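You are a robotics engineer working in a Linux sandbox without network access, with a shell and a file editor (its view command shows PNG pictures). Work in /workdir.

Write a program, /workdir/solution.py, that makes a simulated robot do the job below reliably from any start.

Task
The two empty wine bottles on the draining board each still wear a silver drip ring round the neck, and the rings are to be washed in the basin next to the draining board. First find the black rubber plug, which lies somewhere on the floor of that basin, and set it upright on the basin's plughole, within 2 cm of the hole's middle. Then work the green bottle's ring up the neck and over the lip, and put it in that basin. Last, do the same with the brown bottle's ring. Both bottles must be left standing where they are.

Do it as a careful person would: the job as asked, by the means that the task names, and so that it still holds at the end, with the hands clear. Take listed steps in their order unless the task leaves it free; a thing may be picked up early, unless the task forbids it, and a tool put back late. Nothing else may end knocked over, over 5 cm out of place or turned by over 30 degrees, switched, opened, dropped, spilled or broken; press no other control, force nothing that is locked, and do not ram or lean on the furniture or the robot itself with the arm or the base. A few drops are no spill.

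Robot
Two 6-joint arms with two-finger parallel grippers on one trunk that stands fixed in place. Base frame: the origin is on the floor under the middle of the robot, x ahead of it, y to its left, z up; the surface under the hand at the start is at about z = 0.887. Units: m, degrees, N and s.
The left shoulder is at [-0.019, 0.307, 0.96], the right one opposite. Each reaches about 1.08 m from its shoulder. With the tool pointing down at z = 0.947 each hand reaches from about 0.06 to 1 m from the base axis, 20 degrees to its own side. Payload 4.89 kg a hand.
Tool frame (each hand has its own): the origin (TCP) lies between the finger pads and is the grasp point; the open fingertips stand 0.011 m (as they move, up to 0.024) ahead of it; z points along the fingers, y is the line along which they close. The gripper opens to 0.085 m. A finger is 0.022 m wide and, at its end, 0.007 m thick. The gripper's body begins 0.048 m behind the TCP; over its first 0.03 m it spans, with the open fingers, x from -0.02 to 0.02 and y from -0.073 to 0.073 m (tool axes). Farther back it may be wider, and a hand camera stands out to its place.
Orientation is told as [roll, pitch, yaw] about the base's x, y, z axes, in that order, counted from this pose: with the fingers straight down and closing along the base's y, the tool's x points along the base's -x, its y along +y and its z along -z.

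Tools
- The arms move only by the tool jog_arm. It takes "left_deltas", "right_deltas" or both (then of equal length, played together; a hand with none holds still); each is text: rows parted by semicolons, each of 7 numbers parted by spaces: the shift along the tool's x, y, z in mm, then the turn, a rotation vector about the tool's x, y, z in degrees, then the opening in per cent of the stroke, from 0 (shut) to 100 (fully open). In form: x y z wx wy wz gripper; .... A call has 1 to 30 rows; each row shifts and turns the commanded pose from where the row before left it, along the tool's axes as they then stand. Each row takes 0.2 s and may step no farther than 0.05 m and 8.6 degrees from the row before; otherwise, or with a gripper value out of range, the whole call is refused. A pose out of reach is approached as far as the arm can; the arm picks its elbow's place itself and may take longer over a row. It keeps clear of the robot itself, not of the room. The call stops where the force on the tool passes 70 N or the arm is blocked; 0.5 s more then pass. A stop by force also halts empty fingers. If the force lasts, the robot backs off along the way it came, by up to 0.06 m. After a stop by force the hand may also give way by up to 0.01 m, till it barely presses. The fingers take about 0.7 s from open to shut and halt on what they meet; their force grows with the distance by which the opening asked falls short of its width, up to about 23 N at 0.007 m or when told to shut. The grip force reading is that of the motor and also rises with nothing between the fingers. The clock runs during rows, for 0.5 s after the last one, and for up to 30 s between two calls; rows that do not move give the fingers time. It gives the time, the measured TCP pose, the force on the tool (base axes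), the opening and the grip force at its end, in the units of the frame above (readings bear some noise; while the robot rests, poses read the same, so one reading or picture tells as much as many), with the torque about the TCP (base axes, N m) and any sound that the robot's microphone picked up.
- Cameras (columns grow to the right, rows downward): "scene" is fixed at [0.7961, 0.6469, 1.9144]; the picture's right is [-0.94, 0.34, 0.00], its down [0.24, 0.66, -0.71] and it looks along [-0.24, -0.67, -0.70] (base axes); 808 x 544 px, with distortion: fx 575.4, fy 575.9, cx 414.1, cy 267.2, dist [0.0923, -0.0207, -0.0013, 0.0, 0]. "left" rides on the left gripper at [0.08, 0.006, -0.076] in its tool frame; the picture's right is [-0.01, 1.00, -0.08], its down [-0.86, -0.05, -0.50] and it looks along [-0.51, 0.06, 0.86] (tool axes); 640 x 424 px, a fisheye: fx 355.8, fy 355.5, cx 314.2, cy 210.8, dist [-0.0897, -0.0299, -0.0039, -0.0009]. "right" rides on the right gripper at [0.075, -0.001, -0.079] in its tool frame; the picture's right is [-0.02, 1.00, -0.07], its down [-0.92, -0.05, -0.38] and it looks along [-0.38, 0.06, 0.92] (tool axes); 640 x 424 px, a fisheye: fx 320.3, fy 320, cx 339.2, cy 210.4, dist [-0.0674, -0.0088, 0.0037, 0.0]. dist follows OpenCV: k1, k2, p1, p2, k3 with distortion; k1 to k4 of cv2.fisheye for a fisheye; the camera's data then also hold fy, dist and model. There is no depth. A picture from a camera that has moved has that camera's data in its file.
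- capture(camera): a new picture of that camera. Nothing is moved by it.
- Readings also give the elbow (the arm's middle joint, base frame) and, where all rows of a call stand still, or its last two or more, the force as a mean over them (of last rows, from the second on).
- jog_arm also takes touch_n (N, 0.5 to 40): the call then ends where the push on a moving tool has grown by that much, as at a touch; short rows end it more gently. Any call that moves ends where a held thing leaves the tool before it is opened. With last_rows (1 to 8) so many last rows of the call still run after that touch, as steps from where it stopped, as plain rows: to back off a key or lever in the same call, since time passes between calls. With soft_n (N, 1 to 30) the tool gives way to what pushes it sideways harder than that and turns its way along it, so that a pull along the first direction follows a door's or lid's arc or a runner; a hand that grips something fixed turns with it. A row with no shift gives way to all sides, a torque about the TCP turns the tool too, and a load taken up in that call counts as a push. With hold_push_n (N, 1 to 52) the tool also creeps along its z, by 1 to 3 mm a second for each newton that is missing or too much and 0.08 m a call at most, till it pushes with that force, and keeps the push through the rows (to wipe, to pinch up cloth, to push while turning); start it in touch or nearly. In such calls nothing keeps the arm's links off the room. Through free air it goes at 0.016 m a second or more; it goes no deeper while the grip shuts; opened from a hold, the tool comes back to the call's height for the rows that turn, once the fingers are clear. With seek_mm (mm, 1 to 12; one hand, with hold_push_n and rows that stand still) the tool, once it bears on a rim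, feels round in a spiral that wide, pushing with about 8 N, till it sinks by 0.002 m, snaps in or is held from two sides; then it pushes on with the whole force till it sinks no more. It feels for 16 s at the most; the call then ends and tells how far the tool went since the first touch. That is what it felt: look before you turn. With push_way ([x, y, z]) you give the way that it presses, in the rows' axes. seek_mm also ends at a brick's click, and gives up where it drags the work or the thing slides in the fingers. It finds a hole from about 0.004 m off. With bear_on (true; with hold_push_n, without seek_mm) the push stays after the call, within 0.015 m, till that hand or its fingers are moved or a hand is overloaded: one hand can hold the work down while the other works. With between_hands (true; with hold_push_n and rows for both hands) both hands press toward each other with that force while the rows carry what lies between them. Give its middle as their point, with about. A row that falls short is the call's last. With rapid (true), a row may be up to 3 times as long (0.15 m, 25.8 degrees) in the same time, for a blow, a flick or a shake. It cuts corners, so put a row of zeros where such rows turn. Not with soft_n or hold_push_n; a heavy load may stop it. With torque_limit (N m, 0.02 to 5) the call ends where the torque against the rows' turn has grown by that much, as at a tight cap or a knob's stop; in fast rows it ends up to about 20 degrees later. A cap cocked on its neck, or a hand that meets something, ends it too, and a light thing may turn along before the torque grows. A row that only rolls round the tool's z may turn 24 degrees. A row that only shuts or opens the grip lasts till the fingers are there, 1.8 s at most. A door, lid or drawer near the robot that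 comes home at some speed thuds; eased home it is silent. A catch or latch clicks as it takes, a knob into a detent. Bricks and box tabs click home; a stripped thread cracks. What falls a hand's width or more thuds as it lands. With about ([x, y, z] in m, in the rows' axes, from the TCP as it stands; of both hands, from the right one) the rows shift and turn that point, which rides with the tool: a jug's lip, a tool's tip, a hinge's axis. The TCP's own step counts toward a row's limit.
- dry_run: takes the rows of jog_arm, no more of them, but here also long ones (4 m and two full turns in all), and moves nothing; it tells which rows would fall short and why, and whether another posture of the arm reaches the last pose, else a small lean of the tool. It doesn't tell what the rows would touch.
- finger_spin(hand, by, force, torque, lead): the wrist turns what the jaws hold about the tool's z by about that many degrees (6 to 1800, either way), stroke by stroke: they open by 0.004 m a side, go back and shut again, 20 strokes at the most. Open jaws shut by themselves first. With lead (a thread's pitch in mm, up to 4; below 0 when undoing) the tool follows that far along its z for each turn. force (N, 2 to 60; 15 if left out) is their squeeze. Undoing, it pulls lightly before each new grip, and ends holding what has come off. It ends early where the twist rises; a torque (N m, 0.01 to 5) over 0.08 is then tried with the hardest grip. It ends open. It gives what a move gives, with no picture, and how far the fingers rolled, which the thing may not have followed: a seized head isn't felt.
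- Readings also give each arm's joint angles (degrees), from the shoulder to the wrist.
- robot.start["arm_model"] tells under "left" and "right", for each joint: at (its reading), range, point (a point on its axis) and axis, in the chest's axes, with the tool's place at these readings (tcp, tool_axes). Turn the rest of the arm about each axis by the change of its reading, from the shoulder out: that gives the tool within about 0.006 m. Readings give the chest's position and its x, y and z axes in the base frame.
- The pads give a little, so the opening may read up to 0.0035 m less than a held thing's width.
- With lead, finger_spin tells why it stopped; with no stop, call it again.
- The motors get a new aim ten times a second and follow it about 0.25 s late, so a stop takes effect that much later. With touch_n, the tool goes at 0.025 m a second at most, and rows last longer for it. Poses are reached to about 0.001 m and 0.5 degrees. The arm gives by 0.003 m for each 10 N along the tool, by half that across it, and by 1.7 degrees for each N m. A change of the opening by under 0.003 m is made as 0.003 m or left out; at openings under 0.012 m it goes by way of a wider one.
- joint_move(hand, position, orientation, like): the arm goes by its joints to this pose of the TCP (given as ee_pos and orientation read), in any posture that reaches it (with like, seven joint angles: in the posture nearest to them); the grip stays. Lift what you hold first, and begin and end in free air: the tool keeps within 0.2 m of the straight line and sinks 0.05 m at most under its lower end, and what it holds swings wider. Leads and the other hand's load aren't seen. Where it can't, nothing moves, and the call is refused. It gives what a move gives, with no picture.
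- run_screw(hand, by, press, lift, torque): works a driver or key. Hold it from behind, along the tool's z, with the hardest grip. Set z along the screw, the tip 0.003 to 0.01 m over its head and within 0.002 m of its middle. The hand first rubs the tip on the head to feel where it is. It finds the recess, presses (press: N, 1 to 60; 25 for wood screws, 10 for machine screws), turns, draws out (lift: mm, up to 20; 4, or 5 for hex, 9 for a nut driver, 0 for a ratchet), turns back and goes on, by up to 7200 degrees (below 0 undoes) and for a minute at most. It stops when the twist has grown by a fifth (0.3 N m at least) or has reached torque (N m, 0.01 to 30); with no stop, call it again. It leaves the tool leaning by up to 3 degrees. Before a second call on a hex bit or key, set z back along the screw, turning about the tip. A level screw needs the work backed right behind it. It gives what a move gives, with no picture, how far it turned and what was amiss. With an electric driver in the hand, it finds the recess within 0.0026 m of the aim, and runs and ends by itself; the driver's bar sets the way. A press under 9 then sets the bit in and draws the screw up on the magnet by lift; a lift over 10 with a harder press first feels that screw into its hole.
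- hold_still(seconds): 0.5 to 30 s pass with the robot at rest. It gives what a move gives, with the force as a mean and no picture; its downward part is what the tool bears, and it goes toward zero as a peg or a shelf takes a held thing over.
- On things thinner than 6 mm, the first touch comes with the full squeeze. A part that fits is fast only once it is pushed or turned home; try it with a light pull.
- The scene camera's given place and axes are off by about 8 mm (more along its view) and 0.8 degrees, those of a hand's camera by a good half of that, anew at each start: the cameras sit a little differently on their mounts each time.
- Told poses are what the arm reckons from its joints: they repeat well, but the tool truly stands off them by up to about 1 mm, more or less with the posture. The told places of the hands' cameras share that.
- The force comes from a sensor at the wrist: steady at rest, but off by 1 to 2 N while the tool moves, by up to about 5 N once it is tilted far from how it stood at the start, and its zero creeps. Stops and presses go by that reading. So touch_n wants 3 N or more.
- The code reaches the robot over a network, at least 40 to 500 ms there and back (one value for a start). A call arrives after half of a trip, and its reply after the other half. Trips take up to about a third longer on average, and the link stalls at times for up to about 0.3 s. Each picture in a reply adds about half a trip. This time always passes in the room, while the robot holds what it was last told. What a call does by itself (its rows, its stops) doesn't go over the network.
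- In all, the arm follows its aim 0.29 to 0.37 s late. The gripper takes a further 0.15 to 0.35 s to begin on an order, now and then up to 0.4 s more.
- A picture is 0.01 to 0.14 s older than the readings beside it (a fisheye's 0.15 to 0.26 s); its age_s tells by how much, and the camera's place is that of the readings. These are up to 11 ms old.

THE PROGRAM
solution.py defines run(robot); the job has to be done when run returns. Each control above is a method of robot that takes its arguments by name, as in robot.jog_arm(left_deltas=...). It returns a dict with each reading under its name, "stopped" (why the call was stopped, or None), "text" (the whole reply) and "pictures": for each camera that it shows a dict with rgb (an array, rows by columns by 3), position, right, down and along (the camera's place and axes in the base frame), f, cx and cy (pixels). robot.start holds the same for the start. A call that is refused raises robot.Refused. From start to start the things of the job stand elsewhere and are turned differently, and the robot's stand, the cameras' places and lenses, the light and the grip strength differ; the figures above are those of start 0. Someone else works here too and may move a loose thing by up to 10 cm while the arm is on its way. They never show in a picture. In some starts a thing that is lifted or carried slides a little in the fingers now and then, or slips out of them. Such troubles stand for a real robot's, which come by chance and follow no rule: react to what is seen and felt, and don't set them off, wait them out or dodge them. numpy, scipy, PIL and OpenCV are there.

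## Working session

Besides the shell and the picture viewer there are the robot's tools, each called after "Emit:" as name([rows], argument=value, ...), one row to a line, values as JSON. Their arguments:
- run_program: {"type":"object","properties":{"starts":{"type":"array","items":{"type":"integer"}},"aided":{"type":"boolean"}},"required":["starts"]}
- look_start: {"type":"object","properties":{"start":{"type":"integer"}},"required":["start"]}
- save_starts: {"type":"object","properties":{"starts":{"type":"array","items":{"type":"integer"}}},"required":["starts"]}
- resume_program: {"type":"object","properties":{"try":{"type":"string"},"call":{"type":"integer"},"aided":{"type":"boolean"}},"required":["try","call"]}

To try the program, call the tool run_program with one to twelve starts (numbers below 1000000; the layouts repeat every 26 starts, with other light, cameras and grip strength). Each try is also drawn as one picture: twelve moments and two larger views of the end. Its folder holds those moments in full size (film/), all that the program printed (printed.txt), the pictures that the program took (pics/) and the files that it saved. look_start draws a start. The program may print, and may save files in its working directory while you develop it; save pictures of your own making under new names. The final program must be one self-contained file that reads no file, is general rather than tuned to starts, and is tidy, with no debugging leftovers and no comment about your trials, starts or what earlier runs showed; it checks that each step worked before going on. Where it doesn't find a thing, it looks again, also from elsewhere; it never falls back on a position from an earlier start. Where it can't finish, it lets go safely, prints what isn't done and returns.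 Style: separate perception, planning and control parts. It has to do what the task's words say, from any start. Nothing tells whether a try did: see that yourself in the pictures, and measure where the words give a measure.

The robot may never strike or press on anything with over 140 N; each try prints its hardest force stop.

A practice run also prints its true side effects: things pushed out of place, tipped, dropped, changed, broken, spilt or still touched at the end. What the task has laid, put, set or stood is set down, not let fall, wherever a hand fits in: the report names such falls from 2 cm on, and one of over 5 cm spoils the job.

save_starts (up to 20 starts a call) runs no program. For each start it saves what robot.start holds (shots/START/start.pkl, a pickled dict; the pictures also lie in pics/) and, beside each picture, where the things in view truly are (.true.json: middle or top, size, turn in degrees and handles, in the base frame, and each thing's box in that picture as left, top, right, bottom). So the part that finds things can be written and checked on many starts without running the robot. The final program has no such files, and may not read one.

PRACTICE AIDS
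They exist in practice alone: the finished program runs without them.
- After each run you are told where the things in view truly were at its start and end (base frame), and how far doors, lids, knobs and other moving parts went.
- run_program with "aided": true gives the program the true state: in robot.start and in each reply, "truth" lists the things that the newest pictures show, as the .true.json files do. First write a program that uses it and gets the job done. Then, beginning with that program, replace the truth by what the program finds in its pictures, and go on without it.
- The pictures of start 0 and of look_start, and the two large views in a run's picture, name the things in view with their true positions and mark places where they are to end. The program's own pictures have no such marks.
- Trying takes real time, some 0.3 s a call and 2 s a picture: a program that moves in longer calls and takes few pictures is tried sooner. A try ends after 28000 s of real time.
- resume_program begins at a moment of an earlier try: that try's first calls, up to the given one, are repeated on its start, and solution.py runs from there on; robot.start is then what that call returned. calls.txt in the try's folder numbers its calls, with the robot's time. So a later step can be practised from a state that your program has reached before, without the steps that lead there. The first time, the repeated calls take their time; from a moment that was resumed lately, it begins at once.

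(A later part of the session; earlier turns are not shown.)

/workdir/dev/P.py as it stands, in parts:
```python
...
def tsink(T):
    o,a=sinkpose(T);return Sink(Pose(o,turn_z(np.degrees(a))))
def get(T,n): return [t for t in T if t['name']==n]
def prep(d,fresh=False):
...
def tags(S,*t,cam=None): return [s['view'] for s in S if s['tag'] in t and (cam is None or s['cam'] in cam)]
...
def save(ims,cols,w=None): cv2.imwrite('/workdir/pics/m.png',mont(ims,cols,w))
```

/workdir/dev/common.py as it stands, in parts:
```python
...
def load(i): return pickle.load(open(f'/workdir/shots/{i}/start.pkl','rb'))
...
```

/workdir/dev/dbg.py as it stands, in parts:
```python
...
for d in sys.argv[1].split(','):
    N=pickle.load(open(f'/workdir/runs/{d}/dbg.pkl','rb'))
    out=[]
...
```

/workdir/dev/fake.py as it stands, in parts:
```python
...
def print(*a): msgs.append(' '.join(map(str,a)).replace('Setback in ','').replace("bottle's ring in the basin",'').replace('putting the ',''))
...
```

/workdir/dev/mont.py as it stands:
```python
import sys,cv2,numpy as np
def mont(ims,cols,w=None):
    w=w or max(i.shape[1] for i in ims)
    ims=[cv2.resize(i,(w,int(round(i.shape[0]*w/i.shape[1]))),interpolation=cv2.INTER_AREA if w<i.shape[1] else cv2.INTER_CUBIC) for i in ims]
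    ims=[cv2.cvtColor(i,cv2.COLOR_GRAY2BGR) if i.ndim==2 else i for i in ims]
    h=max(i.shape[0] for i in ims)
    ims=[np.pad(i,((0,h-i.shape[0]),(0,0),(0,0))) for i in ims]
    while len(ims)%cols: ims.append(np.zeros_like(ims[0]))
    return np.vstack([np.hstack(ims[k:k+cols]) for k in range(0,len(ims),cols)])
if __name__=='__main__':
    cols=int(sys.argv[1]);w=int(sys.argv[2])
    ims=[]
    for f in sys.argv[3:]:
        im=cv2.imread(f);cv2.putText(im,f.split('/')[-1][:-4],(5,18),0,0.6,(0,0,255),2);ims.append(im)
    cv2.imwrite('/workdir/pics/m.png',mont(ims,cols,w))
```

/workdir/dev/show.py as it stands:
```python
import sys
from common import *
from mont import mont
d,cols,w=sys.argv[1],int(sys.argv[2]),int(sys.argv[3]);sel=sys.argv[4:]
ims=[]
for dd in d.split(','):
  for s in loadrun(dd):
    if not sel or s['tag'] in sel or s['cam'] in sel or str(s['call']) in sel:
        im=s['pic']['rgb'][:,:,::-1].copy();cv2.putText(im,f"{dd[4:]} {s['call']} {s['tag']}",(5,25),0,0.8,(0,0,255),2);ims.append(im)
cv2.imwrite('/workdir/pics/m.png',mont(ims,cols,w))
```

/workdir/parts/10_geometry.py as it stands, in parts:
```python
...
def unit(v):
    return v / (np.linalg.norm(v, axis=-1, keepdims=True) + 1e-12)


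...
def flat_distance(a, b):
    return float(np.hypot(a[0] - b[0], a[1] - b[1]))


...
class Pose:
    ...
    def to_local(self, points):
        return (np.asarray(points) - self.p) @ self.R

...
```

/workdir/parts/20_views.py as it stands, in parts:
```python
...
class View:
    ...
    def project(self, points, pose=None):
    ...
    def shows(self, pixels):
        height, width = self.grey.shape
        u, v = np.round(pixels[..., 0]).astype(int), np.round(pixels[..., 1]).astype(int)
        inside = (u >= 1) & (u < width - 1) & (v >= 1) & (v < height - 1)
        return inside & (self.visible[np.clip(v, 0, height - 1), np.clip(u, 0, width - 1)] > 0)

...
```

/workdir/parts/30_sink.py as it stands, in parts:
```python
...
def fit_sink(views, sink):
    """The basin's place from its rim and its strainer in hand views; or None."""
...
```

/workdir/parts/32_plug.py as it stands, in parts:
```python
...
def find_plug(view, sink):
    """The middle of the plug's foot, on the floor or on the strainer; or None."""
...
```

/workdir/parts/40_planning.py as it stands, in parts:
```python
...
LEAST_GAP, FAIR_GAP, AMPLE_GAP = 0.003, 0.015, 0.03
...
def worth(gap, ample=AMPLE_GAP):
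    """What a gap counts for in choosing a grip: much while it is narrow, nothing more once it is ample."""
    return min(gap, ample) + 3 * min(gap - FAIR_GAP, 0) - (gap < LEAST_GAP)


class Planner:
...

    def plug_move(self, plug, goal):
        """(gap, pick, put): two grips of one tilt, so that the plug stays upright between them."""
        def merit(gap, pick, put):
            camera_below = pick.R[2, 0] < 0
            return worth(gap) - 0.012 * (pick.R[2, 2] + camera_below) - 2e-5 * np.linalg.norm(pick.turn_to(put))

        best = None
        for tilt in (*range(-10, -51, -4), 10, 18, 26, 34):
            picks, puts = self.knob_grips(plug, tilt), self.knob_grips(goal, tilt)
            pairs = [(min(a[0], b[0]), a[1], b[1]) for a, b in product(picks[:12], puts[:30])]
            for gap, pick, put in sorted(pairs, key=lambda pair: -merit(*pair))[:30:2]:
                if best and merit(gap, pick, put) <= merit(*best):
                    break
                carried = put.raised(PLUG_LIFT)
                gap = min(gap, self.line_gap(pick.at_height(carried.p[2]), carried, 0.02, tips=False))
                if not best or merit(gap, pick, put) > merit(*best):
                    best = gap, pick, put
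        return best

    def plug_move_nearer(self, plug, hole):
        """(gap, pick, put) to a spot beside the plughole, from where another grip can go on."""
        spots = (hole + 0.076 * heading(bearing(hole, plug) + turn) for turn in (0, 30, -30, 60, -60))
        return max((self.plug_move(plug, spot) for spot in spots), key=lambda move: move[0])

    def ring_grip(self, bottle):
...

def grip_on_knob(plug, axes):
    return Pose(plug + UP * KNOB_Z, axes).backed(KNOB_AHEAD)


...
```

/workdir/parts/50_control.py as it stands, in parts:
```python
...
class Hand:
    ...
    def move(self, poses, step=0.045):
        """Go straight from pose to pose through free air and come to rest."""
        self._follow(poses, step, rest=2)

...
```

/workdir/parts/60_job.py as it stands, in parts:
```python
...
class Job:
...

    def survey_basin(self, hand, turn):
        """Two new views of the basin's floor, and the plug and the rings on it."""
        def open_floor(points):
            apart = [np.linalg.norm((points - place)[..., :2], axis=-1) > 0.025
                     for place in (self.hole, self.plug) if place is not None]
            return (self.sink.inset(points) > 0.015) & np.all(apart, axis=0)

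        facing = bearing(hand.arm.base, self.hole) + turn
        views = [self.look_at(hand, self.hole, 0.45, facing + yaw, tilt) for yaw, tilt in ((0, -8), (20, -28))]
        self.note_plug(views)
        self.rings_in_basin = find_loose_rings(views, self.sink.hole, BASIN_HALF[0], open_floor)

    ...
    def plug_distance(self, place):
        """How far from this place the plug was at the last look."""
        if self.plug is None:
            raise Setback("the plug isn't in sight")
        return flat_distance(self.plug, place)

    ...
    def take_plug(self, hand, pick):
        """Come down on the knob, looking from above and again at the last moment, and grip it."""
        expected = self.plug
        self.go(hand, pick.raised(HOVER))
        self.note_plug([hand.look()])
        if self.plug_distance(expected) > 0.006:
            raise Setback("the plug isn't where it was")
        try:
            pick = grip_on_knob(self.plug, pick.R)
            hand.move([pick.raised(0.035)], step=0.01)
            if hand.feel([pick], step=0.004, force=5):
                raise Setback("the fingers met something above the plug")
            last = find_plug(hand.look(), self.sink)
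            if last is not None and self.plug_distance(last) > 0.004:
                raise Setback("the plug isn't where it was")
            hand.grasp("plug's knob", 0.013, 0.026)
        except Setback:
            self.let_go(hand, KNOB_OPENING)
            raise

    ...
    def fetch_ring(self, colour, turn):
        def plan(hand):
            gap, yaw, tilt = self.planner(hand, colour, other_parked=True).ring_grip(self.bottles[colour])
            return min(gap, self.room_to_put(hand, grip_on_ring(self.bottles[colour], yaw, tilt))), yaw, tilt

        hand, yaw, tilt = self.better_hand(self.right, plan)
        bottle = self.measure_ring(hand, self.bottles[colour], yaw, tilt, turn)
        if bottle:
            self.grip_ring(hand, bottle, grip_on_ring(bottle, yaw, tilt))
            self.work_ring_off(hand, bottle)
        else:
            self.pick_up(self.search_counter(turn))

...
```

Emit:
run_program(starts=[53,55,57,59,60,62,64,65,66,67], aided=true)

```text
start 53: the program ran to its end; ended at 292 s after 147 calls; force stops 0; side effects: none; picture: runs/010_start53/film.png
truly, at the start (base frame, m): sink plug middle [0.76, 0.134, 0.652], turned -96.0 degrees; right sink bowl plughole top [0.793, 0.075, 0.637], turned -84.0 degrees; napkin ring middle [0.768, -0.28, 1.117], turned 153.0 degrees; right sink bowl middle [0.793, 0.075, 0.751], turned -84.0 degrees; napkin ring middle [0.923, -0.403, 1.117], turned 103.0 degrees; empty wine bottle middle [0.768, -0.28, 1.029], turned 153.0 degrees; empty wine bottle middle [0.923, -0.403, 1.029], turned 103.0 degrees
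truly, at the end (base frame, m): sink plug middle [0.79, 0.082, 0.656], turned -96.0 degrees; right sink bowl plughole top [0.793, 0.075, 0.637], turned -84.0 degrees; napkin ring middle [0.653, 0.139, 0.659], turned -88.0 degrees; right sink bowl middle [0.793, 0.075, 0.751], turned -84.0 degrees; napkin ring middle [0.619, 0.185, 0.653], turned 50.0 degrees; empty wine bottle middle [0.768, -0.28, 1.029], turned 152.0 degrees; empty wine bottle middle [0.923, -0.403, 1.029], turned 103.0 degrees
truly, parts that move: mixer spout turns from -45 (shut) to 45 (open) degrees: 19 at the start, 19 to 19 on the way, 19 at the end; mixer lever turns from 0 (shut) to 28 (open) degrees: -0 at the start, -0 to -0 on the way, -0 at the end; mixer head turns from -60 (shut) to 60 (open) degrees: -60 at the start, -60 to -60 on the way, -60 at the end; extractor switch turns from -10 (shut) to 10 (open) degrees: -10 at the start, -10 to -10 on the way, -10 at the end
46 DROP mode 3
48 Setback in putting the green bottle's ring in the basin: what the fingers held slipped out
77 DROP mode 0
79 Setback in putting the brown bottle's ring in the basin: what the fingers held slipped out
105 Setback in putting the brown bottle's ring in the basin: the ring is neither on its bottle, nor in the basin, nor seen on the counter
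135 Setback in putting the brown bottle's ring in the basin: the ring is neither on its bottle, nor in the basin, nor seen on the counter
148 Done: the plug is on and both rings are in the basin.

start 55: the program ran to its end; ended at 655 s after 317 calls; force stops 0; side effects: none; picture: runs/010_start55/film.png
truly, at the start (base frame, m): sink plug middle [0.703, -0.11, 0.666], turned -137.0 degrees; right sink bowl plughole top [0.776, -0.057, 0.652], turned -95.0 degrees; napkin ring middle [0.564, -0.375, 1.114], turned -115.0 degrees; right sink bowl middle [0.776, -0.057, 0.766], turned -95.0 degrees; napkin ring middle [0.725, -0.613, 1.114], turned 159.0 degrees; empty wine bottle middle [0.564, -0.375, 1.034], turned -115.0 degrees; empty wine bottle middle [0.725, -0.613, 1.034], turned 159.0 degrees
truly, at the end (base frame, m): sink plug middle [0.777, -0.06, 0.673], turned -145.0 degrees; right sink bowl plughole top [0.776, -0.057, 0.652], turned -95.0 degrees; napkin ring middle [0.748, 0.038, 0.666], turned -150.0 degrees; right sink bowl middle [0.776, -0.057, 0.766], turned -95.0 degrees; napkin ring middle [0.799, -0.272, 0.913], turned -58.0 degrees; empty wine bottle middle [0.564, -0.375, 1.034], turned -115.0 degrees; empty wine bottle middle [0.725, -0.613, 1.034], turned 159.0 degrees
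truly, parts that move: mixer spout turns from -45 (shut) to 45 (open) degrees: 19 at the start, 19 to 19 on the way, 19 at the end; mixer lever turns from 0 (shut) to 28 (open) degrees: -0 at the start, -0 to -0 on the way, -0 at the end; mixer head turns from -60 (shut) to 60 (open) degrees: -60 at the start, -60 to -60 on the way, -60 at the end; extractor switch turns from -10 (shut) to 10 (open) degrees: -10 at the start, -10 to -10 on the way, -10 at the end
46 DROP mode 0
48 Setback in putting the green bottle's ring in the basin: what the fingers held slipped out
103 DROP mode 2
105 Setback in putting the brown bottle's ring in the basin: what the fingers held slipped out
141 Setback in putting the brown bottle's ring in the basin: the ring is neither on its bottle, nor in the basin, nor seen on the counter
179 Setback in putting the brown bottle's ring in the basin: the ring is neither on its bottle, nor in the basin, nor seen on the counter
211 Setback in putting the brown bottle's ring in the basin: the ring is neither on its bottle, nor in the basin, nor seen on the counter
249 Setback in putting the brown bottle's ring in the basin: the ring is neither on its bottle, nor in the basin, nor seen on the counter
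285 Setback in putting the brown bottle's ring in the basin: the ring is neither on its bottle, nor in the basin, nor seen on the counter
317 Setback in putting the brown bottle's ring in the basin: the ring isn't where it was
318 Not done: putting the brown bottle's ring in the basin; checking the plug; checking that both bottles stand.

start 57: the program ran to its end; ended at 581 s after 267 calls; force stops 0; side effects: napkin ring on the floor; picture: runs/010_start57/film.png
truly, at the start (base frame, m): sink plug middle [0.795, 0.06, 0.667], turned -84.0 degrees; right sink bowl plughole top [0.734, 0.007, 0.652], turned -88.0 degrees; napkin ring middle [0.847, -0.323, 1.125], turned -96.0 degrees; right sink bowl middle [0.734, 0.007, 0.766], turned -88.0 degrees; napkin ring middle [1.016, -0.34, 1.125], turned -45.0 degrees; empty wine bottle middle [0.847, -0.323, 1.037], turned -96.0 degrees; empty wine bottle middle [1.016, -0.34, 1.037], turned -45.0 degrees
truly, at the end (base frame, m): sink plug middle [0.734, 0.012, 0.672], turned -84.0 degrees; right sink bowl plughole top [0.734, 0.007, 0.652], turned -88.0 degrees; napkin ring middle [-0.155, -0.338, 0.025], turned -66.0 degrees; right sink bowl middle [0.734, 0.007, 0.766], turned -88.0 degrees; napkin ring middle [1.016, -0.34, 1.125], turned -45.0 degrees; empty wine bottle middle [0.847, -0.323, 1.037], turned -96.0 degrees; empty wine bottle middle [1.016, -0.34, 1.037], turned -45.0 degrees
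truly, parts that move: mixer spout turns from -45 (shut) to 45 (open) degrees: 19 at the start, 19 to 19 on the way, 19 at the end; mixer lever turns from 0 (shut) to 28 (open) degrees: -0 at the start, -0 to -0 on the way, -0 at the end; mixer head turns from -60 (shut) to 60 (open) degrees: -60 at the start, -60 to -60 on the way, -60 at the end; extractor switch turns from -10 (shut) to 10 (open) degrees: -10 at the start, -10 to -10 on the way, -10 at the end
19 Setback in setting the plug on the plughole: the plug isn't where it was
32 Setback in setting the plug on the plughole: the plug isn't where it was
45 Setback in setting the plug on the plughole: the plug isn't where it was
58 Setback in setting the plug on the plughole: the plug isn't where it was
71 Setback in setting the plug on the plughole: the plug isn't where it was
111 DROP mode 2
113 Setback in putting the green bottle's ring in the basin: what the fingers held slipped out
139 Setback in putting the green bottle's ring in the basin: the ring is neither on its bottle, nor in the basin, nor seen on the counter
167 Setback in putting the green bottle's ring in the basin: the ring is neither on its bottle, nor in the basin, nor seen on the counter
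193 Setback in putting the green bottle's ring in the basin: the ring is neither on its bottle, nor in the basin, nor seen on the counter
217 Setback in putting the green bottle's ring in the basin: the ring isn't where it was
243 Setback in putting the green bottle's ring in the basin: the ring isn't where it was
267 Setback in putting the green bottle's ring in the basin: the ring isn't where it was
268 Not done: putting the green bottle's ring in the basin; checking the plug; putting the brown bottle's ring in the basin; checking the plug; checking that both bottles stand.

start 59: the program ran to its end; ended at 319 s after 165 calls; force stops 0; side effects: none; picture: runs/010_start59/film.png
truly, at the start (base frame, m): sink plug middle [0.722, 0.07, 0.671], turned 66.0 degrees; right sink bowl plughole top [0.812, 0.027, 0.657], turned -87.0 degrees; napkin ring middle [0.757, -0.427, 1.118], turned 17.0 degrees; right sink bowl middle [0.812, 0.027, 0.771], turned -87.0 degrees; napkin ring middle [0.933, -0.484, 1.118], turned 116.0 degrees; empty wine bottle middle [0.757, -0.427, 1.036], turned 17.0 degrees; empty wine bottle middle [0.933, -0.484, 1.036], turned 116.0 degrees
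truly, at the end (base frame, m): sink plug middle [0.813, 0.027, 0.676], turned 63.0 degrees; right sink bowl plughole top [0.812, 0.027, 0.657], turned -87.0 degrees; napkin ring middle [0.778, 0.12, 0.676], turned -67.0 degrees; right sink bowl middle [0.812, 0.027, 0.771], turned -87.0 degrees; napkin ring middle [0.756, 0.027, 0.676], turned -153.0 degrees; empty wine bottle middle [0.757, -0.427, 1.036], turned 17.0 degrees; empty wine bottle middle [0.933, -0.484, 1.036], turned 116.0 degrees
truly, parts that move: mixer spout turns from -45 (shut) to 45 (open) degrees: 19 at the start, 19 to 19 on the way, 19 at the end; mixer lever turns from 0 (shut) to 28 (open) degrees: -0 at the start, -0 to -0 on the way, -0 at the end; mixer head turns from -60 (shut) to 60 (open) degrees: -60 at the start, -60 to -60 on the way, -60 at the end; extractor switch turns from -10 (shut) to 10 (open) degrees: -10 at the start, -10 to -10 on the way, -10 at the end
14 Setback in setting the plug on the plughole: the plug isn't where it was
54 DROP mode 4
56 Setback in putting the green bottle's ring in the basin: what the fingers held slipped out
88 Setback in putting the green bottle's ring in the basin: the ring is neither on its bottle, nor in the basin, nor seen on the counter
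117 DROP mode 1
119 Setback in putting the brown bottle's ring in the basin: what the fingers held slipped out
153 Setback in putting the brown bottle's ring in the basin: the ring is neither on its bottle, nor in the basin, nor seen on the counter
166 Done: the plug is on and both rings are in the basin.

start 60: the program ran to its end; ended at 442 s after 240 calls; force stops 0; side effects: napkin ring on the floor; picture: runs/010_start60/film.png
truly, at the start (base frame, m): sink plug middle [0.65, -0.035, 0.657], turned 146.0 degrees; right sink bowl plughole top [0.788, 0.008, 0.642], turned -93.0 degrees; napkin ring middle [0.761, -0.323, 1.099], turned 85.0 degrees; right sink bowl middle [0.788, 0.008, 0.756], turned -93.0 degrees; napkin ring middle [0.918, -0.479, 1.099], turned 180.0 degrees; empty wine bottle middle [0.761, -0.323, 1.016], turned 85.0 degrees; empty wine bottle middle [0.918, -0.479, 1.016], turned 180.0 degrees
truly, at the end (base frame, m): sink plug middle [0.788, 0.01, 0.663], turned 138.0 degrees; right sink bowl plughole top [0.788, 0.008, 0.642], turned -93.0 degrees; napkin ring middle [-1.256, -0.922, 0.011], turned -172.0 degrees; right sink bowl middle [0.788, 0.008, 0.756], turned -93.0 degrees; napkin ring middle [0.918, -0.479, 1.099], turned 180.0 degrees; empty wine bottle middle [0.761, -0.323, 1.016], turned 85.0 degrees; empty wine bottle middle [0.918, -0.479, 1.016], turned 180.0 degrees
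truly, parts that move: mixer spout turns from -45 (shut) to 45 (open) degrees: 19 at the start, 19 to 19 on the way, 19 at the end; mixer lever turns from 0 (shut) to 28 (open) degrees: -0 at the start, -0 to -0 on the way, -0 at the end; mixer head turns from -60 (shut) to 60 (open) degrees: -60 at the start, -60 to -60 on the way, -60 at the end; extractor switch turns from -10 (shut) to 10 (open) degrees: -10 at the start, -10 to -10 on the way, -10 at the end
46 DROP mode 0
48 Setback in putting the green bottle's ring in the basin: what the fingers held slipped out
76 Setback in putting the green bottle's ring in the basin: the ring is neither on its bottle, nor in the basin, nor seen on the counter
114 Setback in putting the green bottle's ring in the basin: the ring is neither on its bottle, nor in the basin, nor seen on the counter
144 Setback in putting the green bottle's ring in the basin: the ring is neither on its bottle, nor in the basin, nor seen on the counter
178 Setback in putting the green bottle's ring in the basin: the ring is neither on its bottle, nor in the basin, nor seen on the counter
208 Setback in putting the green bottle's ring in the basin: the ring is neither on its bottle, nor in the basin, nor seen on the counter
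240 Setback in putting the green bottle's ring in the basin: the ring is neither on its bottle, nor in the basin, nor seen on the counter
241 Not done: putting the green bottle's ring in the basin; checking the plug; putting the brown bottle's ring in the basin; checking the plug; checking that both bottles stand.

start 62: the program ran to its end; ended at 269 s after 141 calls; force stops 0; side effects: none; picture: runs/010_start62/film.png
truly, at the start (base frame, m): sink plug middle [0.683, 0.075, 0.665], turned 36.0 degrees; right sink bowl plughole top [0.807, 0.092, 0.65], turned -87.0 degrees; napkin ring middle [0.806, -0.313, 1.14], turned 156.0 degrees; right sink bowl middle [0.807, 0.092, 0.764], turned -87.0 degrees; napkin ring middle [1.009, -0.339, 1.14], turned 94.0 degrees; empty wine bottle middle [0.806, -0.313, 1.047], turned 156.0 degrees; empty wine bottle middle [1.009, -0.339, 1.047], turned 94.0 degrees
truly, at the end (base frame, m): sink plug middle [0.8, 0.088, 0.669], turned 26.0 degrees; right sink bowl plughole top [0.807, 0.092, 0.65], turned -87.0 degrees; napkin ring middle [0.665, 0.13, 0.666], turned -154.0 degrees; right sink bowl middle [0.807, 0.092, 0.764], turned -87.0 degrees; napkin ring middle [0.898, 0.07, 0.666], turned 8.0 degrees; empty wine bottle middle [0.806, -0.313, 1.047], turned 156.0 degrees; empty wine bottle middle [1.009, -0.339, 1.047], turned 94.0 degrees
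truly, parts that move: mixer spout turns from -45 (shut) to 45 (open) degrees: 19 at the start, 19 to 19 on the way, 19 at the end; mixer lever turns from 0 (shut) to 28 (open) degrees: -0 at the start, -0 to -0 on the way, -0 at the end; mixer head turns from -60 (shut) to 60 (open) degrees: -60 at the start, -60 to -60 on the way, -60 at the end; extractor switch turns from -10 (shut) to 10 (open) degrees: -10 at the start, -10 to -10 on the way, -10 at the end
46 DROP mode 2
48 Setback in putting the green bottle's ring in the basin: what the fingers held slipped out
72 Setback in putting the green bottle's ring in the basin: what the fingers held slipped out
127 DROP mode 4
129 Setback in putting the brown bottle's ring in the basin: what the fingers held slipped out
142 Done: the plug is on and both rings are in the basin.

start 64: the program ran to its end; ended at 509 s after 266 calls; force stops 0; side effects: cork was pushed out of place; picture: runs/010_start64/film.png
truly, at the start (base frame, m): sink plug middle [0.682, 0.024, 0.658], turned -119.0 degrees; right sink bowl plughole top [0.729, 0.102, 0.644], turned -86.0 degrees; napkin ring middle [0.814, -0.346, 1.127], turned 107.0 degrees; right sink bowl middle [0.729, 0.102, 0.758], turned -86.0 degrees; napkin ring middle [0.984, -0.476, 1.127], turned 79.0 degrees; empty wine bottle middle [0.814, -0.346, 1.039], turned 107.0 degrees; empty wine bottle middle [0.984, -0.476, 1.039], turned 79.0 degrees
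truly, at the end (base frame, m): sink plug middle [0.731, 0.103, 0.663], turned -120.0 degrees; right sink bowl plughole top [0.729, 0.102, 0.644], turned -86.0 degrees; napkin ring middle [0.714, 0.237, 0.665], turned 164.0 degrees; right sink bowl middle [0.729, 0.102, 0.758], turned -86.0 degrees; napkin ring middle [0.986, 0.171, 0.905], turned -1.0 degrees; empty wine bottle middle [0.814, -0.346, 1.039], turned 107.0 degrees; empty wine bottle middle [0.984, -0.476, 1.039], turned 79.0 degrees
truly, parts that move: mixer spout turns from -45 (shut) to 45 (open) degrees: 19 at the start, 18.8 to 19 on the way, 18.8 at the end; mixer lever turns from 0 (shut) to 28 (open) degrees: -0 at the start, -0 to -0 on the way, -0 at the end; mixer head turns from -60 (shut) to 60 (open) degrees: -60 at the start, -60 to -60 on the way, -60 at the end; extractor switch turns from -10 (shut) to 10 (open) degrees: -10 at the start, -10 to -10 on the way, -10 at the end
46 DROP mode 4
48 Setback in putting the green bottle's ring in the basin: what the fingers held slipped out
77 DROP mode 1
79 Setback in putting the brown bottle's ring in the basin: what the fingers held slipped out
107 Setback in putting the brown bottle's ring in the basin: neither arm has room to take it
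145 Setback in putting the brown bottle's ring in the basin: the ring isn't seen in the basin
174 Setback in putting the brown bottle's ring in the basin: the ring is neither on its bottle, nor in the basin, nor seen on the counter
206 Setback in putting the brown bottle's ring in the basin: the ring is neither on its bottle, nor in the basin, nor seen on the counter
238 Setback in putting the brown bottle's ring in the basin: neither arm has room to take it
266 Setback in putting the brown bottle's ring in the basin: the ring is neither on its bottle, nor in the basin, nor seen on the counter
267 Not done: putting the brown bottle's ring in the basin; checking the plug; checking that both bottles stand.

start 65: the program ran to its end; ended at 215 s after 112 calls; force stops 0; side effects: none; picture: runs/010_start65/film.png
truly, at the start (base frame, m): sink plug middle [0.644, 0.095, 0.662], turned -134.0 degrees; right sink bowl plughole top [0.742, 0.051, 0.647], turned -89.0 degrees; napkin ring middle [0.719, -0.276, 1.127], turned -31.0 degrees; right sink bowl middle [0.742, 0.051, 0.761], turned -89.0 degrees; napkin ring middle [0.79, -0.386, 1.127], turned -160.0 degrees; empty wine bottle middle [0.719, -0.276, 1.033], turned 148.0 degrees; empty wine bottle middle [0.79, -0.386, 1.033], turned -177.0 degrees; wine cork middle [0.535, -0.479, 0.908], turned -39.0 degrees
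truly, at the end (base frame, m): sink plug middle [0.739, 0.059, 0.666], turned -135.0 degrees; right sink bowl plughole top [0.742, 0.051, 0.647], turned -89.0 degrees; napkin ring middle [0.709, 0.158, 0.666], turned 100.0 degrees; right sink bowl middle [0.742, 0.051, 0.761], turned -89.0 degrees; napkin ring middle [0.636, 0.105, 0.666], turned 23.0 degrees; empty wine bottle middle [0.72, -0.277, 1.033], turned 148.0 degrees; empty wine bottle middle [0.79, -0.386, 1.033], turned -177.0 degrees
truly, parts that move: mixer spout turns from -45 (shut) to 45 (open) degrees: 19 at the start, 19 to 19 on the way, 19 at the end; mixer lever turns from 0 (shut) to 28 (open) degrees: -0 at the start, -0 to -0 on the way, -0 at the end; mixer head turns from -60 (shut) to 60 (open) degrees: -60 at the start, -60 to -60 on the way, -60 at the end; extractor switch turns from -10 (shut) to 10 (open) degrees: -10 at the start, -10 to -10 on the way, -10 at the end
46 Setback in putting the green bottle's ring in the basin: what the fingers held slipped out
67 DROP mode 0
69 Setback in putting the green bottle's ring in the basin: what the fingers held slipped out
98 DROP mode 2
100 Setback in putting the brown bottle's ring in the basin: what the fingers held slipped out
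113 Done: the plug is on and both rings are in the basin.

start 66: the program ran to its end; ended at 166 s after 97 calls; force stops 0; side effects: none; picture: runs/010_start66/film.png
truly, at the start (base frame, m): sink plug middle [0.754, 0.113, 0.653], turned 2.0 degrees; right sink bowl plughole top [0.783, 0.057, 0.639], turned -90.0 degrees; napkin ring middle [0.674, -0.459, 1.106], turned 92.0 degrees; right sink bowl middle [0.783, 0.057, 0.753], turned -90.0 degrees; napkin ring middle [0.908, -0.525, 1.106], turned 135.0 degrees; empty wine bottle middle [0.674, -0.459, 1.02], turned 92.0 degrees; empty wine bottle middle [0.908, -0.525, 1.02], turned 135.0 degrees; wine cork middle [0.609, -0.536, 0.9], turned -84.0 degrees
truly, at the end (base frame, m): sink plug middle [0.754, 0.113, 0.653], turned 2.0 degrees; right sink bowl plughole top [0.783, 0.057, 0.639], turned -90.0 degrees; napkin ring middle [0.674, -0.459, 1.106], turned 92.0 degrees; right sink bowl middle [0.783, 0.057, 0.753], turned -90.0 degrees; napkin ring middle [0.908, -0.525, 1.106], turned 135.0 degrees; empty wine bottle middle [0.674, -0.459, 1.02], turned 92.0 degrees; empty wine bottle middle [0.908, -0.525, 1.02], turned 135.0 degrees
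truly, parts that move: mixer spout turns from -45 (shut) to 45 (open) degrees: 19 at the start, 19 to 19 on the way, 19 at the end; mixer lever turns from 0 (shut) to 28 (open) degrees: -0 at the start, -0 to -0 on the way, -0 at the end; mixer head turns from -60 (shut) to 60 (open) degrees: -60 at the start, -60 to -60 on the way, -60 at the end
19 Setback in setting the plug on the plughole: the plug isn't where it was
32 Setback in setting the plug on the plughole: the plug isn't where it was
45 Setback in setting the plug on the plughole: the plug isn't where it was
58 Setback in setting the plug on the plughole: the plug isn't where it was
71 Setback in setting the plug on the plughole: the plug isn't where it was
84 Setback in setting the plug on the plughole: the plug isn't where it was
97 Setback in setting the plug on the plughole: the plug isn't where it was
98 Not done: setting the plug on the plughole; putting the green bottle's ring in the basin; checking the plug; putting the brown bottle's ring in the basin; checking the plug; checking that both bottles stand.

start 67: the program ran to its end; ended at 203 s after 109 calls; force stops 0; side effects: none; picture: runs/010_start67/film.png
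truly, at the start (base frame, m): sink plug middle [0.841, 0.198, 0.655], turned 83.0 degrees; right sink bowl plughole top [0.766, 0.085, 0.641], turned -85.0 degrees; napkin ring middle [0.721, -0.279, 1.115], turned 2.0 degrees; right sink bowl middle [0.766, 0.085, 0.755], turned -85.0 degrees; napkin ring middle [0.846, -0.432, 1.115], turned 10.0 degrees; empty wine bottle middle [0.721, -0.279, 1.03], turned 2.0 degrees; empty wine bottle middle [0.846, -0.432, 1.03], turned 10.0 degrees
truly, at the end (base frame, m): sink plug middle [0.806, 0.15, 0.655], turned 83.0 degrees; right sink bowl plughole top [0.766, 0.085, 0.641], turned -85.0 degrees; napkin ring middle [0.721, -0.279, 1.115], turned 2.0 degrees; right sink bowl middle [0.766, 0.085, 0.755], turned -85.0 degrees; napkin ring middle [0.846, -0.432, 1.115], turned 10.0 degrees; empty wine bottle middle [0.721, -0.279, 1.03], turned 2.0 degrees; empty wine bottle middle [0.846, -0.432, 1.03], turned 10.0 degrees
truly, parts that move: mixer spout turns from -45 (shut) to 45 (open) degrees: 19 at the start, 19 to 19 on the way, 19 at the end; mixer lever turns from 0 (shut) to 28 (open) degrees: -0 at the start, -0 to -0 on the way, -0 at the end; mixer head turns from -60 (shut) to 60 (open) degrees: -60 at the start, -60 to -60 on the way, -60 at the end
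31 Setback in setting the plug on the plughole: the plug isn't where it was
44 Setback in setting the plug on the plughole: the plug isn't where it was
57 Setback in setting the plug on the plughole: the plug isn't where it was
70 Setback in setting the plug on the plughole: the plug isn't where it was
83 Setback in setting the plug on the plughole: the plug isn't where it was
96 Setback in setting the plug on the plughole: the plug isn't where it was
109 Setback in setting the plug on the plughole: the plug isn't where it was
110 Not done: setting the plug on the plughole; putting the green bottle's ring in the basin; checking the plug; putting the brown bottle's ring in the basin; checking the plug; checking that both bottles stand.
```

```bash
cd /workdir/dev && cat > /tmp/s.py <<'E'
import sys; sys.path.insert(0,'/workdir/dev')
from P import *
for n in (53,55,57,59,60,62,64,65,66,67):
    d=f'010_start{n}';S,M=prep(d);ts=tsink(S[0]['truth']);sink=fit_sink(tags(S,'survey_sink'),ts);out=[]
    for s in [s for s in S if s['tag'] in('take_plug','carry_plug')][:5]:
        tp=get(s['truth'],'sink plug');p=find_plug(s['view'],sink);R=s['tool'].R
        if not tp or p is None: out.append('-');continue
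        ax=np.array([unit(R[:,0]*(1,1,0)),R[:,1]]).T
        c=np.array(tp[0]['centre'])
        out.append(f"{s['call']}{s['tag'][0]} {1000*(p-c)@ax}"+(f" off{1000*(c-ts.hole)@ax}" if flat_distance(c,ts.hole)<.02 else ''))
    print(n,round(np.degrees(np.arctan2(-R[2,0],-R[2,2]))),'dz',round(1000*(sink.floor_z-ts.floor_z),1),*out)
E
python /tmp/s.py; python show.py 010_start66,010_start67 4 480 11 13 16 28
```

```text
53 26 dz 0.9 11c [ 7.7 -1.1] 13t [ 4.8 -2.2] 16t [ 6.9 -4. ] 23c [ 6.6 -0.1] off[-7.6  0.8]
55 10 dz -0.2 11c [-0.7  1.3] 13t [-1.5 -0.2] 16t [-1.5  0.4] 23c [-2.3 -0.5] off[3.  0.9]
57 26 dz 0.2 - 13t [-2.8 -1.4] 16t [5.6 1.3] - 26t [-3.2 -1.2]
59 18 dz 0.4 11c [ 6.2 -3.9] 13t [-1.4  0. ] 19c [-0.4  0.3] 21t [-0.3 -0.3] -
60 18 dz -0.3 - 13t [ 2.8 -3.4] 16t [-0.3 -3.2] 23c [-2.3  1.5] off[-1.6 -1.3]
62 18 dz 0.4 - 13t [4.5 1.3] - 23c [5.3 0.5] off[-7.8 -0.3]
64 -10 dz 0.2 11c [-1.  -0.4] 13t [-1.3  0.1] 16t [-1.7  0. ] 23c [-1.3 -0.4] off[0. 0.]
65 26 dz 0.6 11c [ 7.3 -2.7] 13t [ 5.1 -0.1] 16t [ 5.5 -1.9] 23c [6.6 0.7] off[-8.  1.]
66 26 dz -0.4 - 13t [-0.9 -1. ] 16t [-5.7 -2.5] - 26t [-0.4 -0.8]
67 26 dz -1.0 11t [ 0.8 -0.3] 14t [-0.1 -0.2] 21c [0.2 0.2] 23c [5.7 1.3] 25t [-3.2  0.1]
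```

View /workdir/pics/m.png

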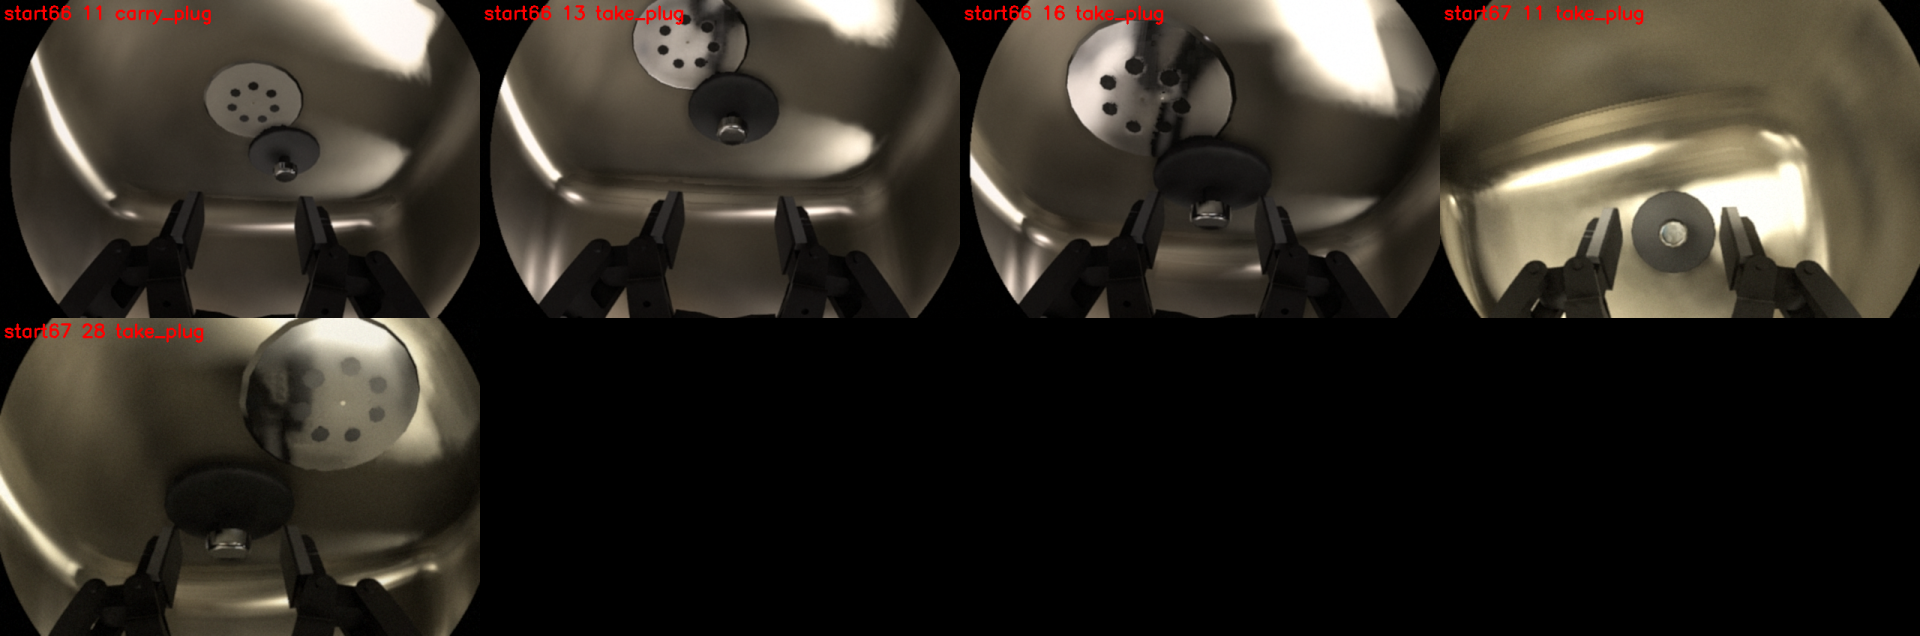

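```bash
cd /workdir && python - <<'E'
s=open('parts/40_planning.py').read()
s=s.replace("    def plug_move(self, plug, goal):","    def plug_move(self, plug, goal, tilts=range(-10, -51, -4)):")
s=s.replace('''            camera_below = pick.R[2, 0] < 0
            return worth(gap) - 0.012 * (pick.R[2, 2] + camera_below) - 2e-5''','''            return worth(gap) - 0.012 * (pick.R[2, 2] + camera_low(pick)) - 2e-5''')
s=s.replace("        for tilt in (*range(-10, -51, -4), 10, 18, 26, 34):","        for tilt in tilts:")
s=s.replace('''        return max((self.plug_move(plug, spot) for spot in spots), key=lambda move: move[0])
''','''        moves = (self.plug_move(plug, spot, (*range(-10, -51, -4), 10, 18, 26)) for spot in spots)
        return max(moves, key=lambda move: worth(move[0], FAIR_GAP) - 0.05 * move[2].p[0])
''')
s=s.replace('''def grip_on_knob(''','''def camera_low(grip):
    """Whether the hand's camera is on its lower side, from where it sees the floor only at a slant."""
    return grip.R[2, 0] < 0


def grip_on_knob(''')
open('parts/40_planning.py','w').write(s)
s=open('parts/60_job.py').read()
s=s.replace("        expected = self.plug\n","        expected, slack = self.plug, 0.012 if camera_low(pick) else 0.004\n")
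s=s.replace("self.plug_distance(expected) > 0.006","self.plug_distance(expected) > slack + 0.002").replace("self.plug_distance(last) > 0.004","self.plug_distance(last) > slack")
open('parts/60_job.py','w').write(s)
E
cd dev; cat > /tmp/s.py <<'E'
import sys; sys.path.insert(0,'/workdir/dev')
from P import *
ims=[]
for n in (53,55,57,59,60,62,64,65):
    d=f'010_start{n}';S,M=prep(d);ts=tsink(S[0]['truth']);last={};hist=[]
    N=pickle.load(open(f'/workdir/runs/{d}/dbg.pkl','rb'));sc={i-1:v for i,k,v in N if k=='loose'}
    for s in S:
        if s['tag'] not in('survey_basin','search_counter','pick_up'): continue
        for t in get(s['truth'],'napkin ring'):
            c=np.array(t['centre']);l=ts.frame.to_local(c)
            if l[2]>.1 or l[2]<-.3: continue
            uv=s['view'].project(c)
            if not s['view'].shows(uv): continue
            if not any(np.linalg.norm(l-h)<.004 for i,h in hist): hist.append((s['call'],l))
            key=tuple((l/.06).round());last[key]=last.get(key,0)+1
            if last[key]>4: continue
            im=cv2.getRectSubPix(s['pic']['rgb'][:,:,::-1].copy(),(80,80),tuple(map(float,uv)));im=cv2.resize(im,(160,160))
            cv2.putText(im,f"{n}@{s['call']} "+' '.join('%d'%(100*x) for x in sc.get(s['call'],[])[:2]),(2,12),0,.42,(0,0,255),1);ims.append(im)
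    print(n,[(i,(100*h).round(1).tolist()) for i,h in hist])
print(len(ims));save(ims,12)
E
python /tmp/s.py
```

```text
53 [(53, [-13.3, 11.5, -21.8]), (84, [-13.3, 7.8, -21.8]), (84, [-16.2, 12.8, -22.4])]
55 [(53, [11.3, -30.2, 1.4]), (79, [-3.6, 9.2, -22.6]), (110, [4.2, -21.2, 2.1])]
57 []
59 [(61, [-2.9, 9.5, -22.1]), (124, [-5.6, 0.3, -22.1])]
60 []
62 [(63, [-13.9, -28.6, 1.6]), (103, [-14.0, 4.5, -22.4]), (134, [9.0, -2.7, -22.4])]
64 [(53, [-0.6, 13.6, -21.9]), (98, [26.1, 5.1, 2.1])]
65 [(74, [-2.9, 10.4, -22.1]), (105, [-3.1, 10.8, -22.1]), (105, [-10.5, 5.6, -22.1])]
54
```

View /workdir/pics/m.png

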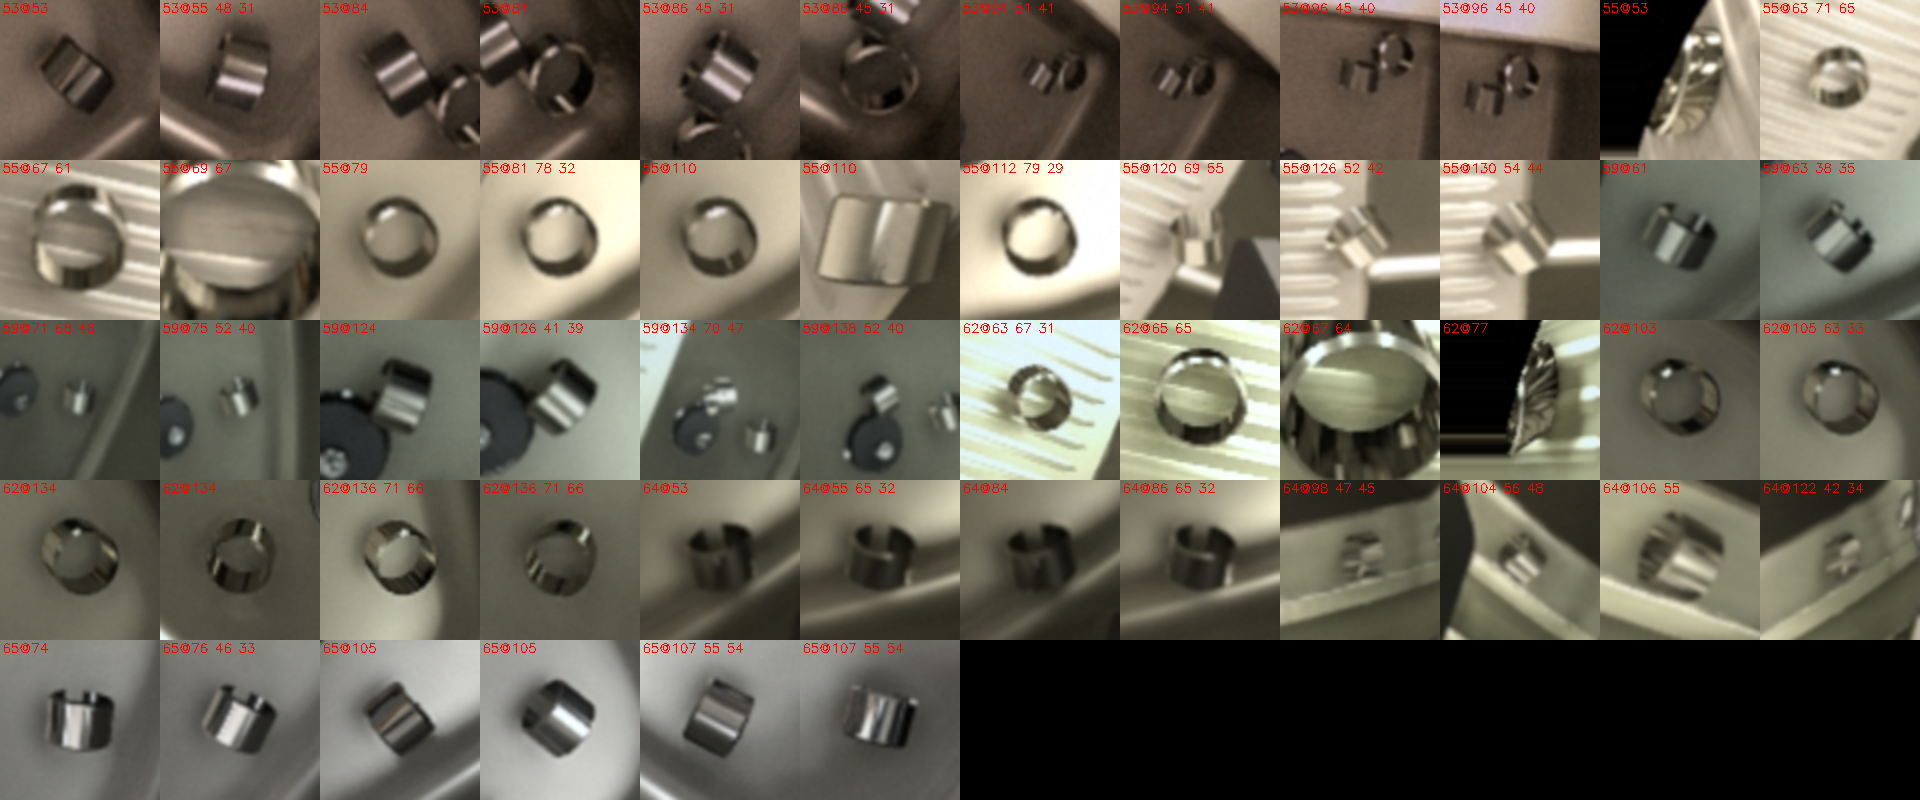

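```bash
cd /workdir/dev; cat > /tmp/s.py <<'E'
import sys; sys.path.insert(0,'/workdir/dev')
from P import *
for d in sorted(glob.glob('/workdir/runs/008_start*'))+['/workdir/runs/007_start%d'%i for i in(1,3,5,6,9,12)]:
    L=pickle.load(open(d+'/log.pkl','rb'));N=pickle.load(open(d+'/dbg.pkl','rb'))
    w=[min(r['left_width'],r['right_width']) for n,t,k,r in L if t=='grip_ring' and 't' in r]
    T=sum((r.get('truth') or [] for n,t,k,r in L),[])
    print(d[-7:],get(T,'napkin ring')[0]['size'],min(w),[round(1000*v[1],1) for i,k,v in N if k=='ring'][:2],[c['size'] for c in get(T,'wine cork')[:1]],get(T,'sink plug')[0]['size'])
print({t['name'] for t in T})
E
python /tmp/s.py | sed 's/np.float64//g'; python show.py 010_start64 4 480 90 92 94 96 98 100 102 104 120 124 126 128 130 132
```

```text
_start0 [0.046, 0.04, 0.03] 0.0405 [(29.0), (29.5)] [[0.024, 0.024, 0.042]] [0.066, 0.066, 0.029]
start10 [0.045, 0.039, 0.03] 0.0396 [(30.0), (29.0)] [[0.024, 0.024, 0.042]] [0.066, 0.066, 0.029]
start11 [0.044, 0.038, 0.032] 0.0384 [(31.5), (31.0)] [[0.024, 0.024, 0.042]] [0.066, 0.066, 0.029]
start13 [0.044, 0.038, 0.031] 0.0415 [(30.5), (30.0)] [[0.024, 0.024, 0.042]] [0.066, 0.066, 0.029]
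start14 [0.045, 0.039, 0.03] 0.0384 [(29.5), (30.0)] [[0.024, 0.024, 0.042]] [0.066, 0.066, 0.029]
start15 [0.05, 0.043, 0.028] 0.0462 [(28.0), (27.0)] [[0.024, 0.024, 0.042]] [0.066, 0.066, 0.029]
_start2 [0.048, 0.042, 0.031] 0.0451 [(30.0), (31.0)] [[0.024, 0.024, 0.042]] [0.066, 0.066, 0.029]
_start4 [0.045, 0.039, 0.032] 0.0392 [(30.5), (30.5)] [[0.024, 0.024, 0.042]] [0.066, 0.066, 0.029]
_start7 [0.045, 0.039, 0.029] 0.0435 [(28.0), (28.0)] [[0.024, 0.024, 0.042]] [0.066, 0.066, 0.029]
_start8 [0.048, 0.042, 0.031] 0.0416 [(30.0), (30.5)] [[0.024, 0.024, 0.042]] [0.066, 0.066, 0.029]
_start1 [0.05, 0.043, 0.031] 0.0496 [(30.5), (32.0)] [[0.024, 0.024, 0.042]] [0.066, 0.066, 0.029]
_start3 [0.049, 0.042, 0.028] 0.0418 [(27.5), (27.5)] [[0.024, 0.024, 0.042]] [0.066, 0.066, 0.029]
_start5 [0.046, 0.04, 0.032] 0.0445 [(31.5), (30.5)] [[0.024, 0.024, 0.042]] [0.066, 0.066, 0.029]
_start6 [0.05, 0.044, 0.03] 0.0437 [(30.0), (32.0)] [[0.024, 0.024, 0.042]] [0.066, 0.066, 0.029]
_start9 [0.048, 0.042, 0.029] 0.0468 [(29.0), (28.5)] [[0.024, 0.024, 0.042]] [0.066, 0.066, 0.029]
start12 [0.049, 0.042, 0.032] 0.0452 [(31.0), (31.0)] [[0.024, 0.024, 0.042]] [0.066, 0.066, 0.029]
{'sink plug', 'right sink bowl', 'extractor switch', 'empty wine bottle', 'mixer lever', 'right sink bowl plughole', 'mixer head', 'mixer spout', 'napkin ring', 'wine cork'}
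```

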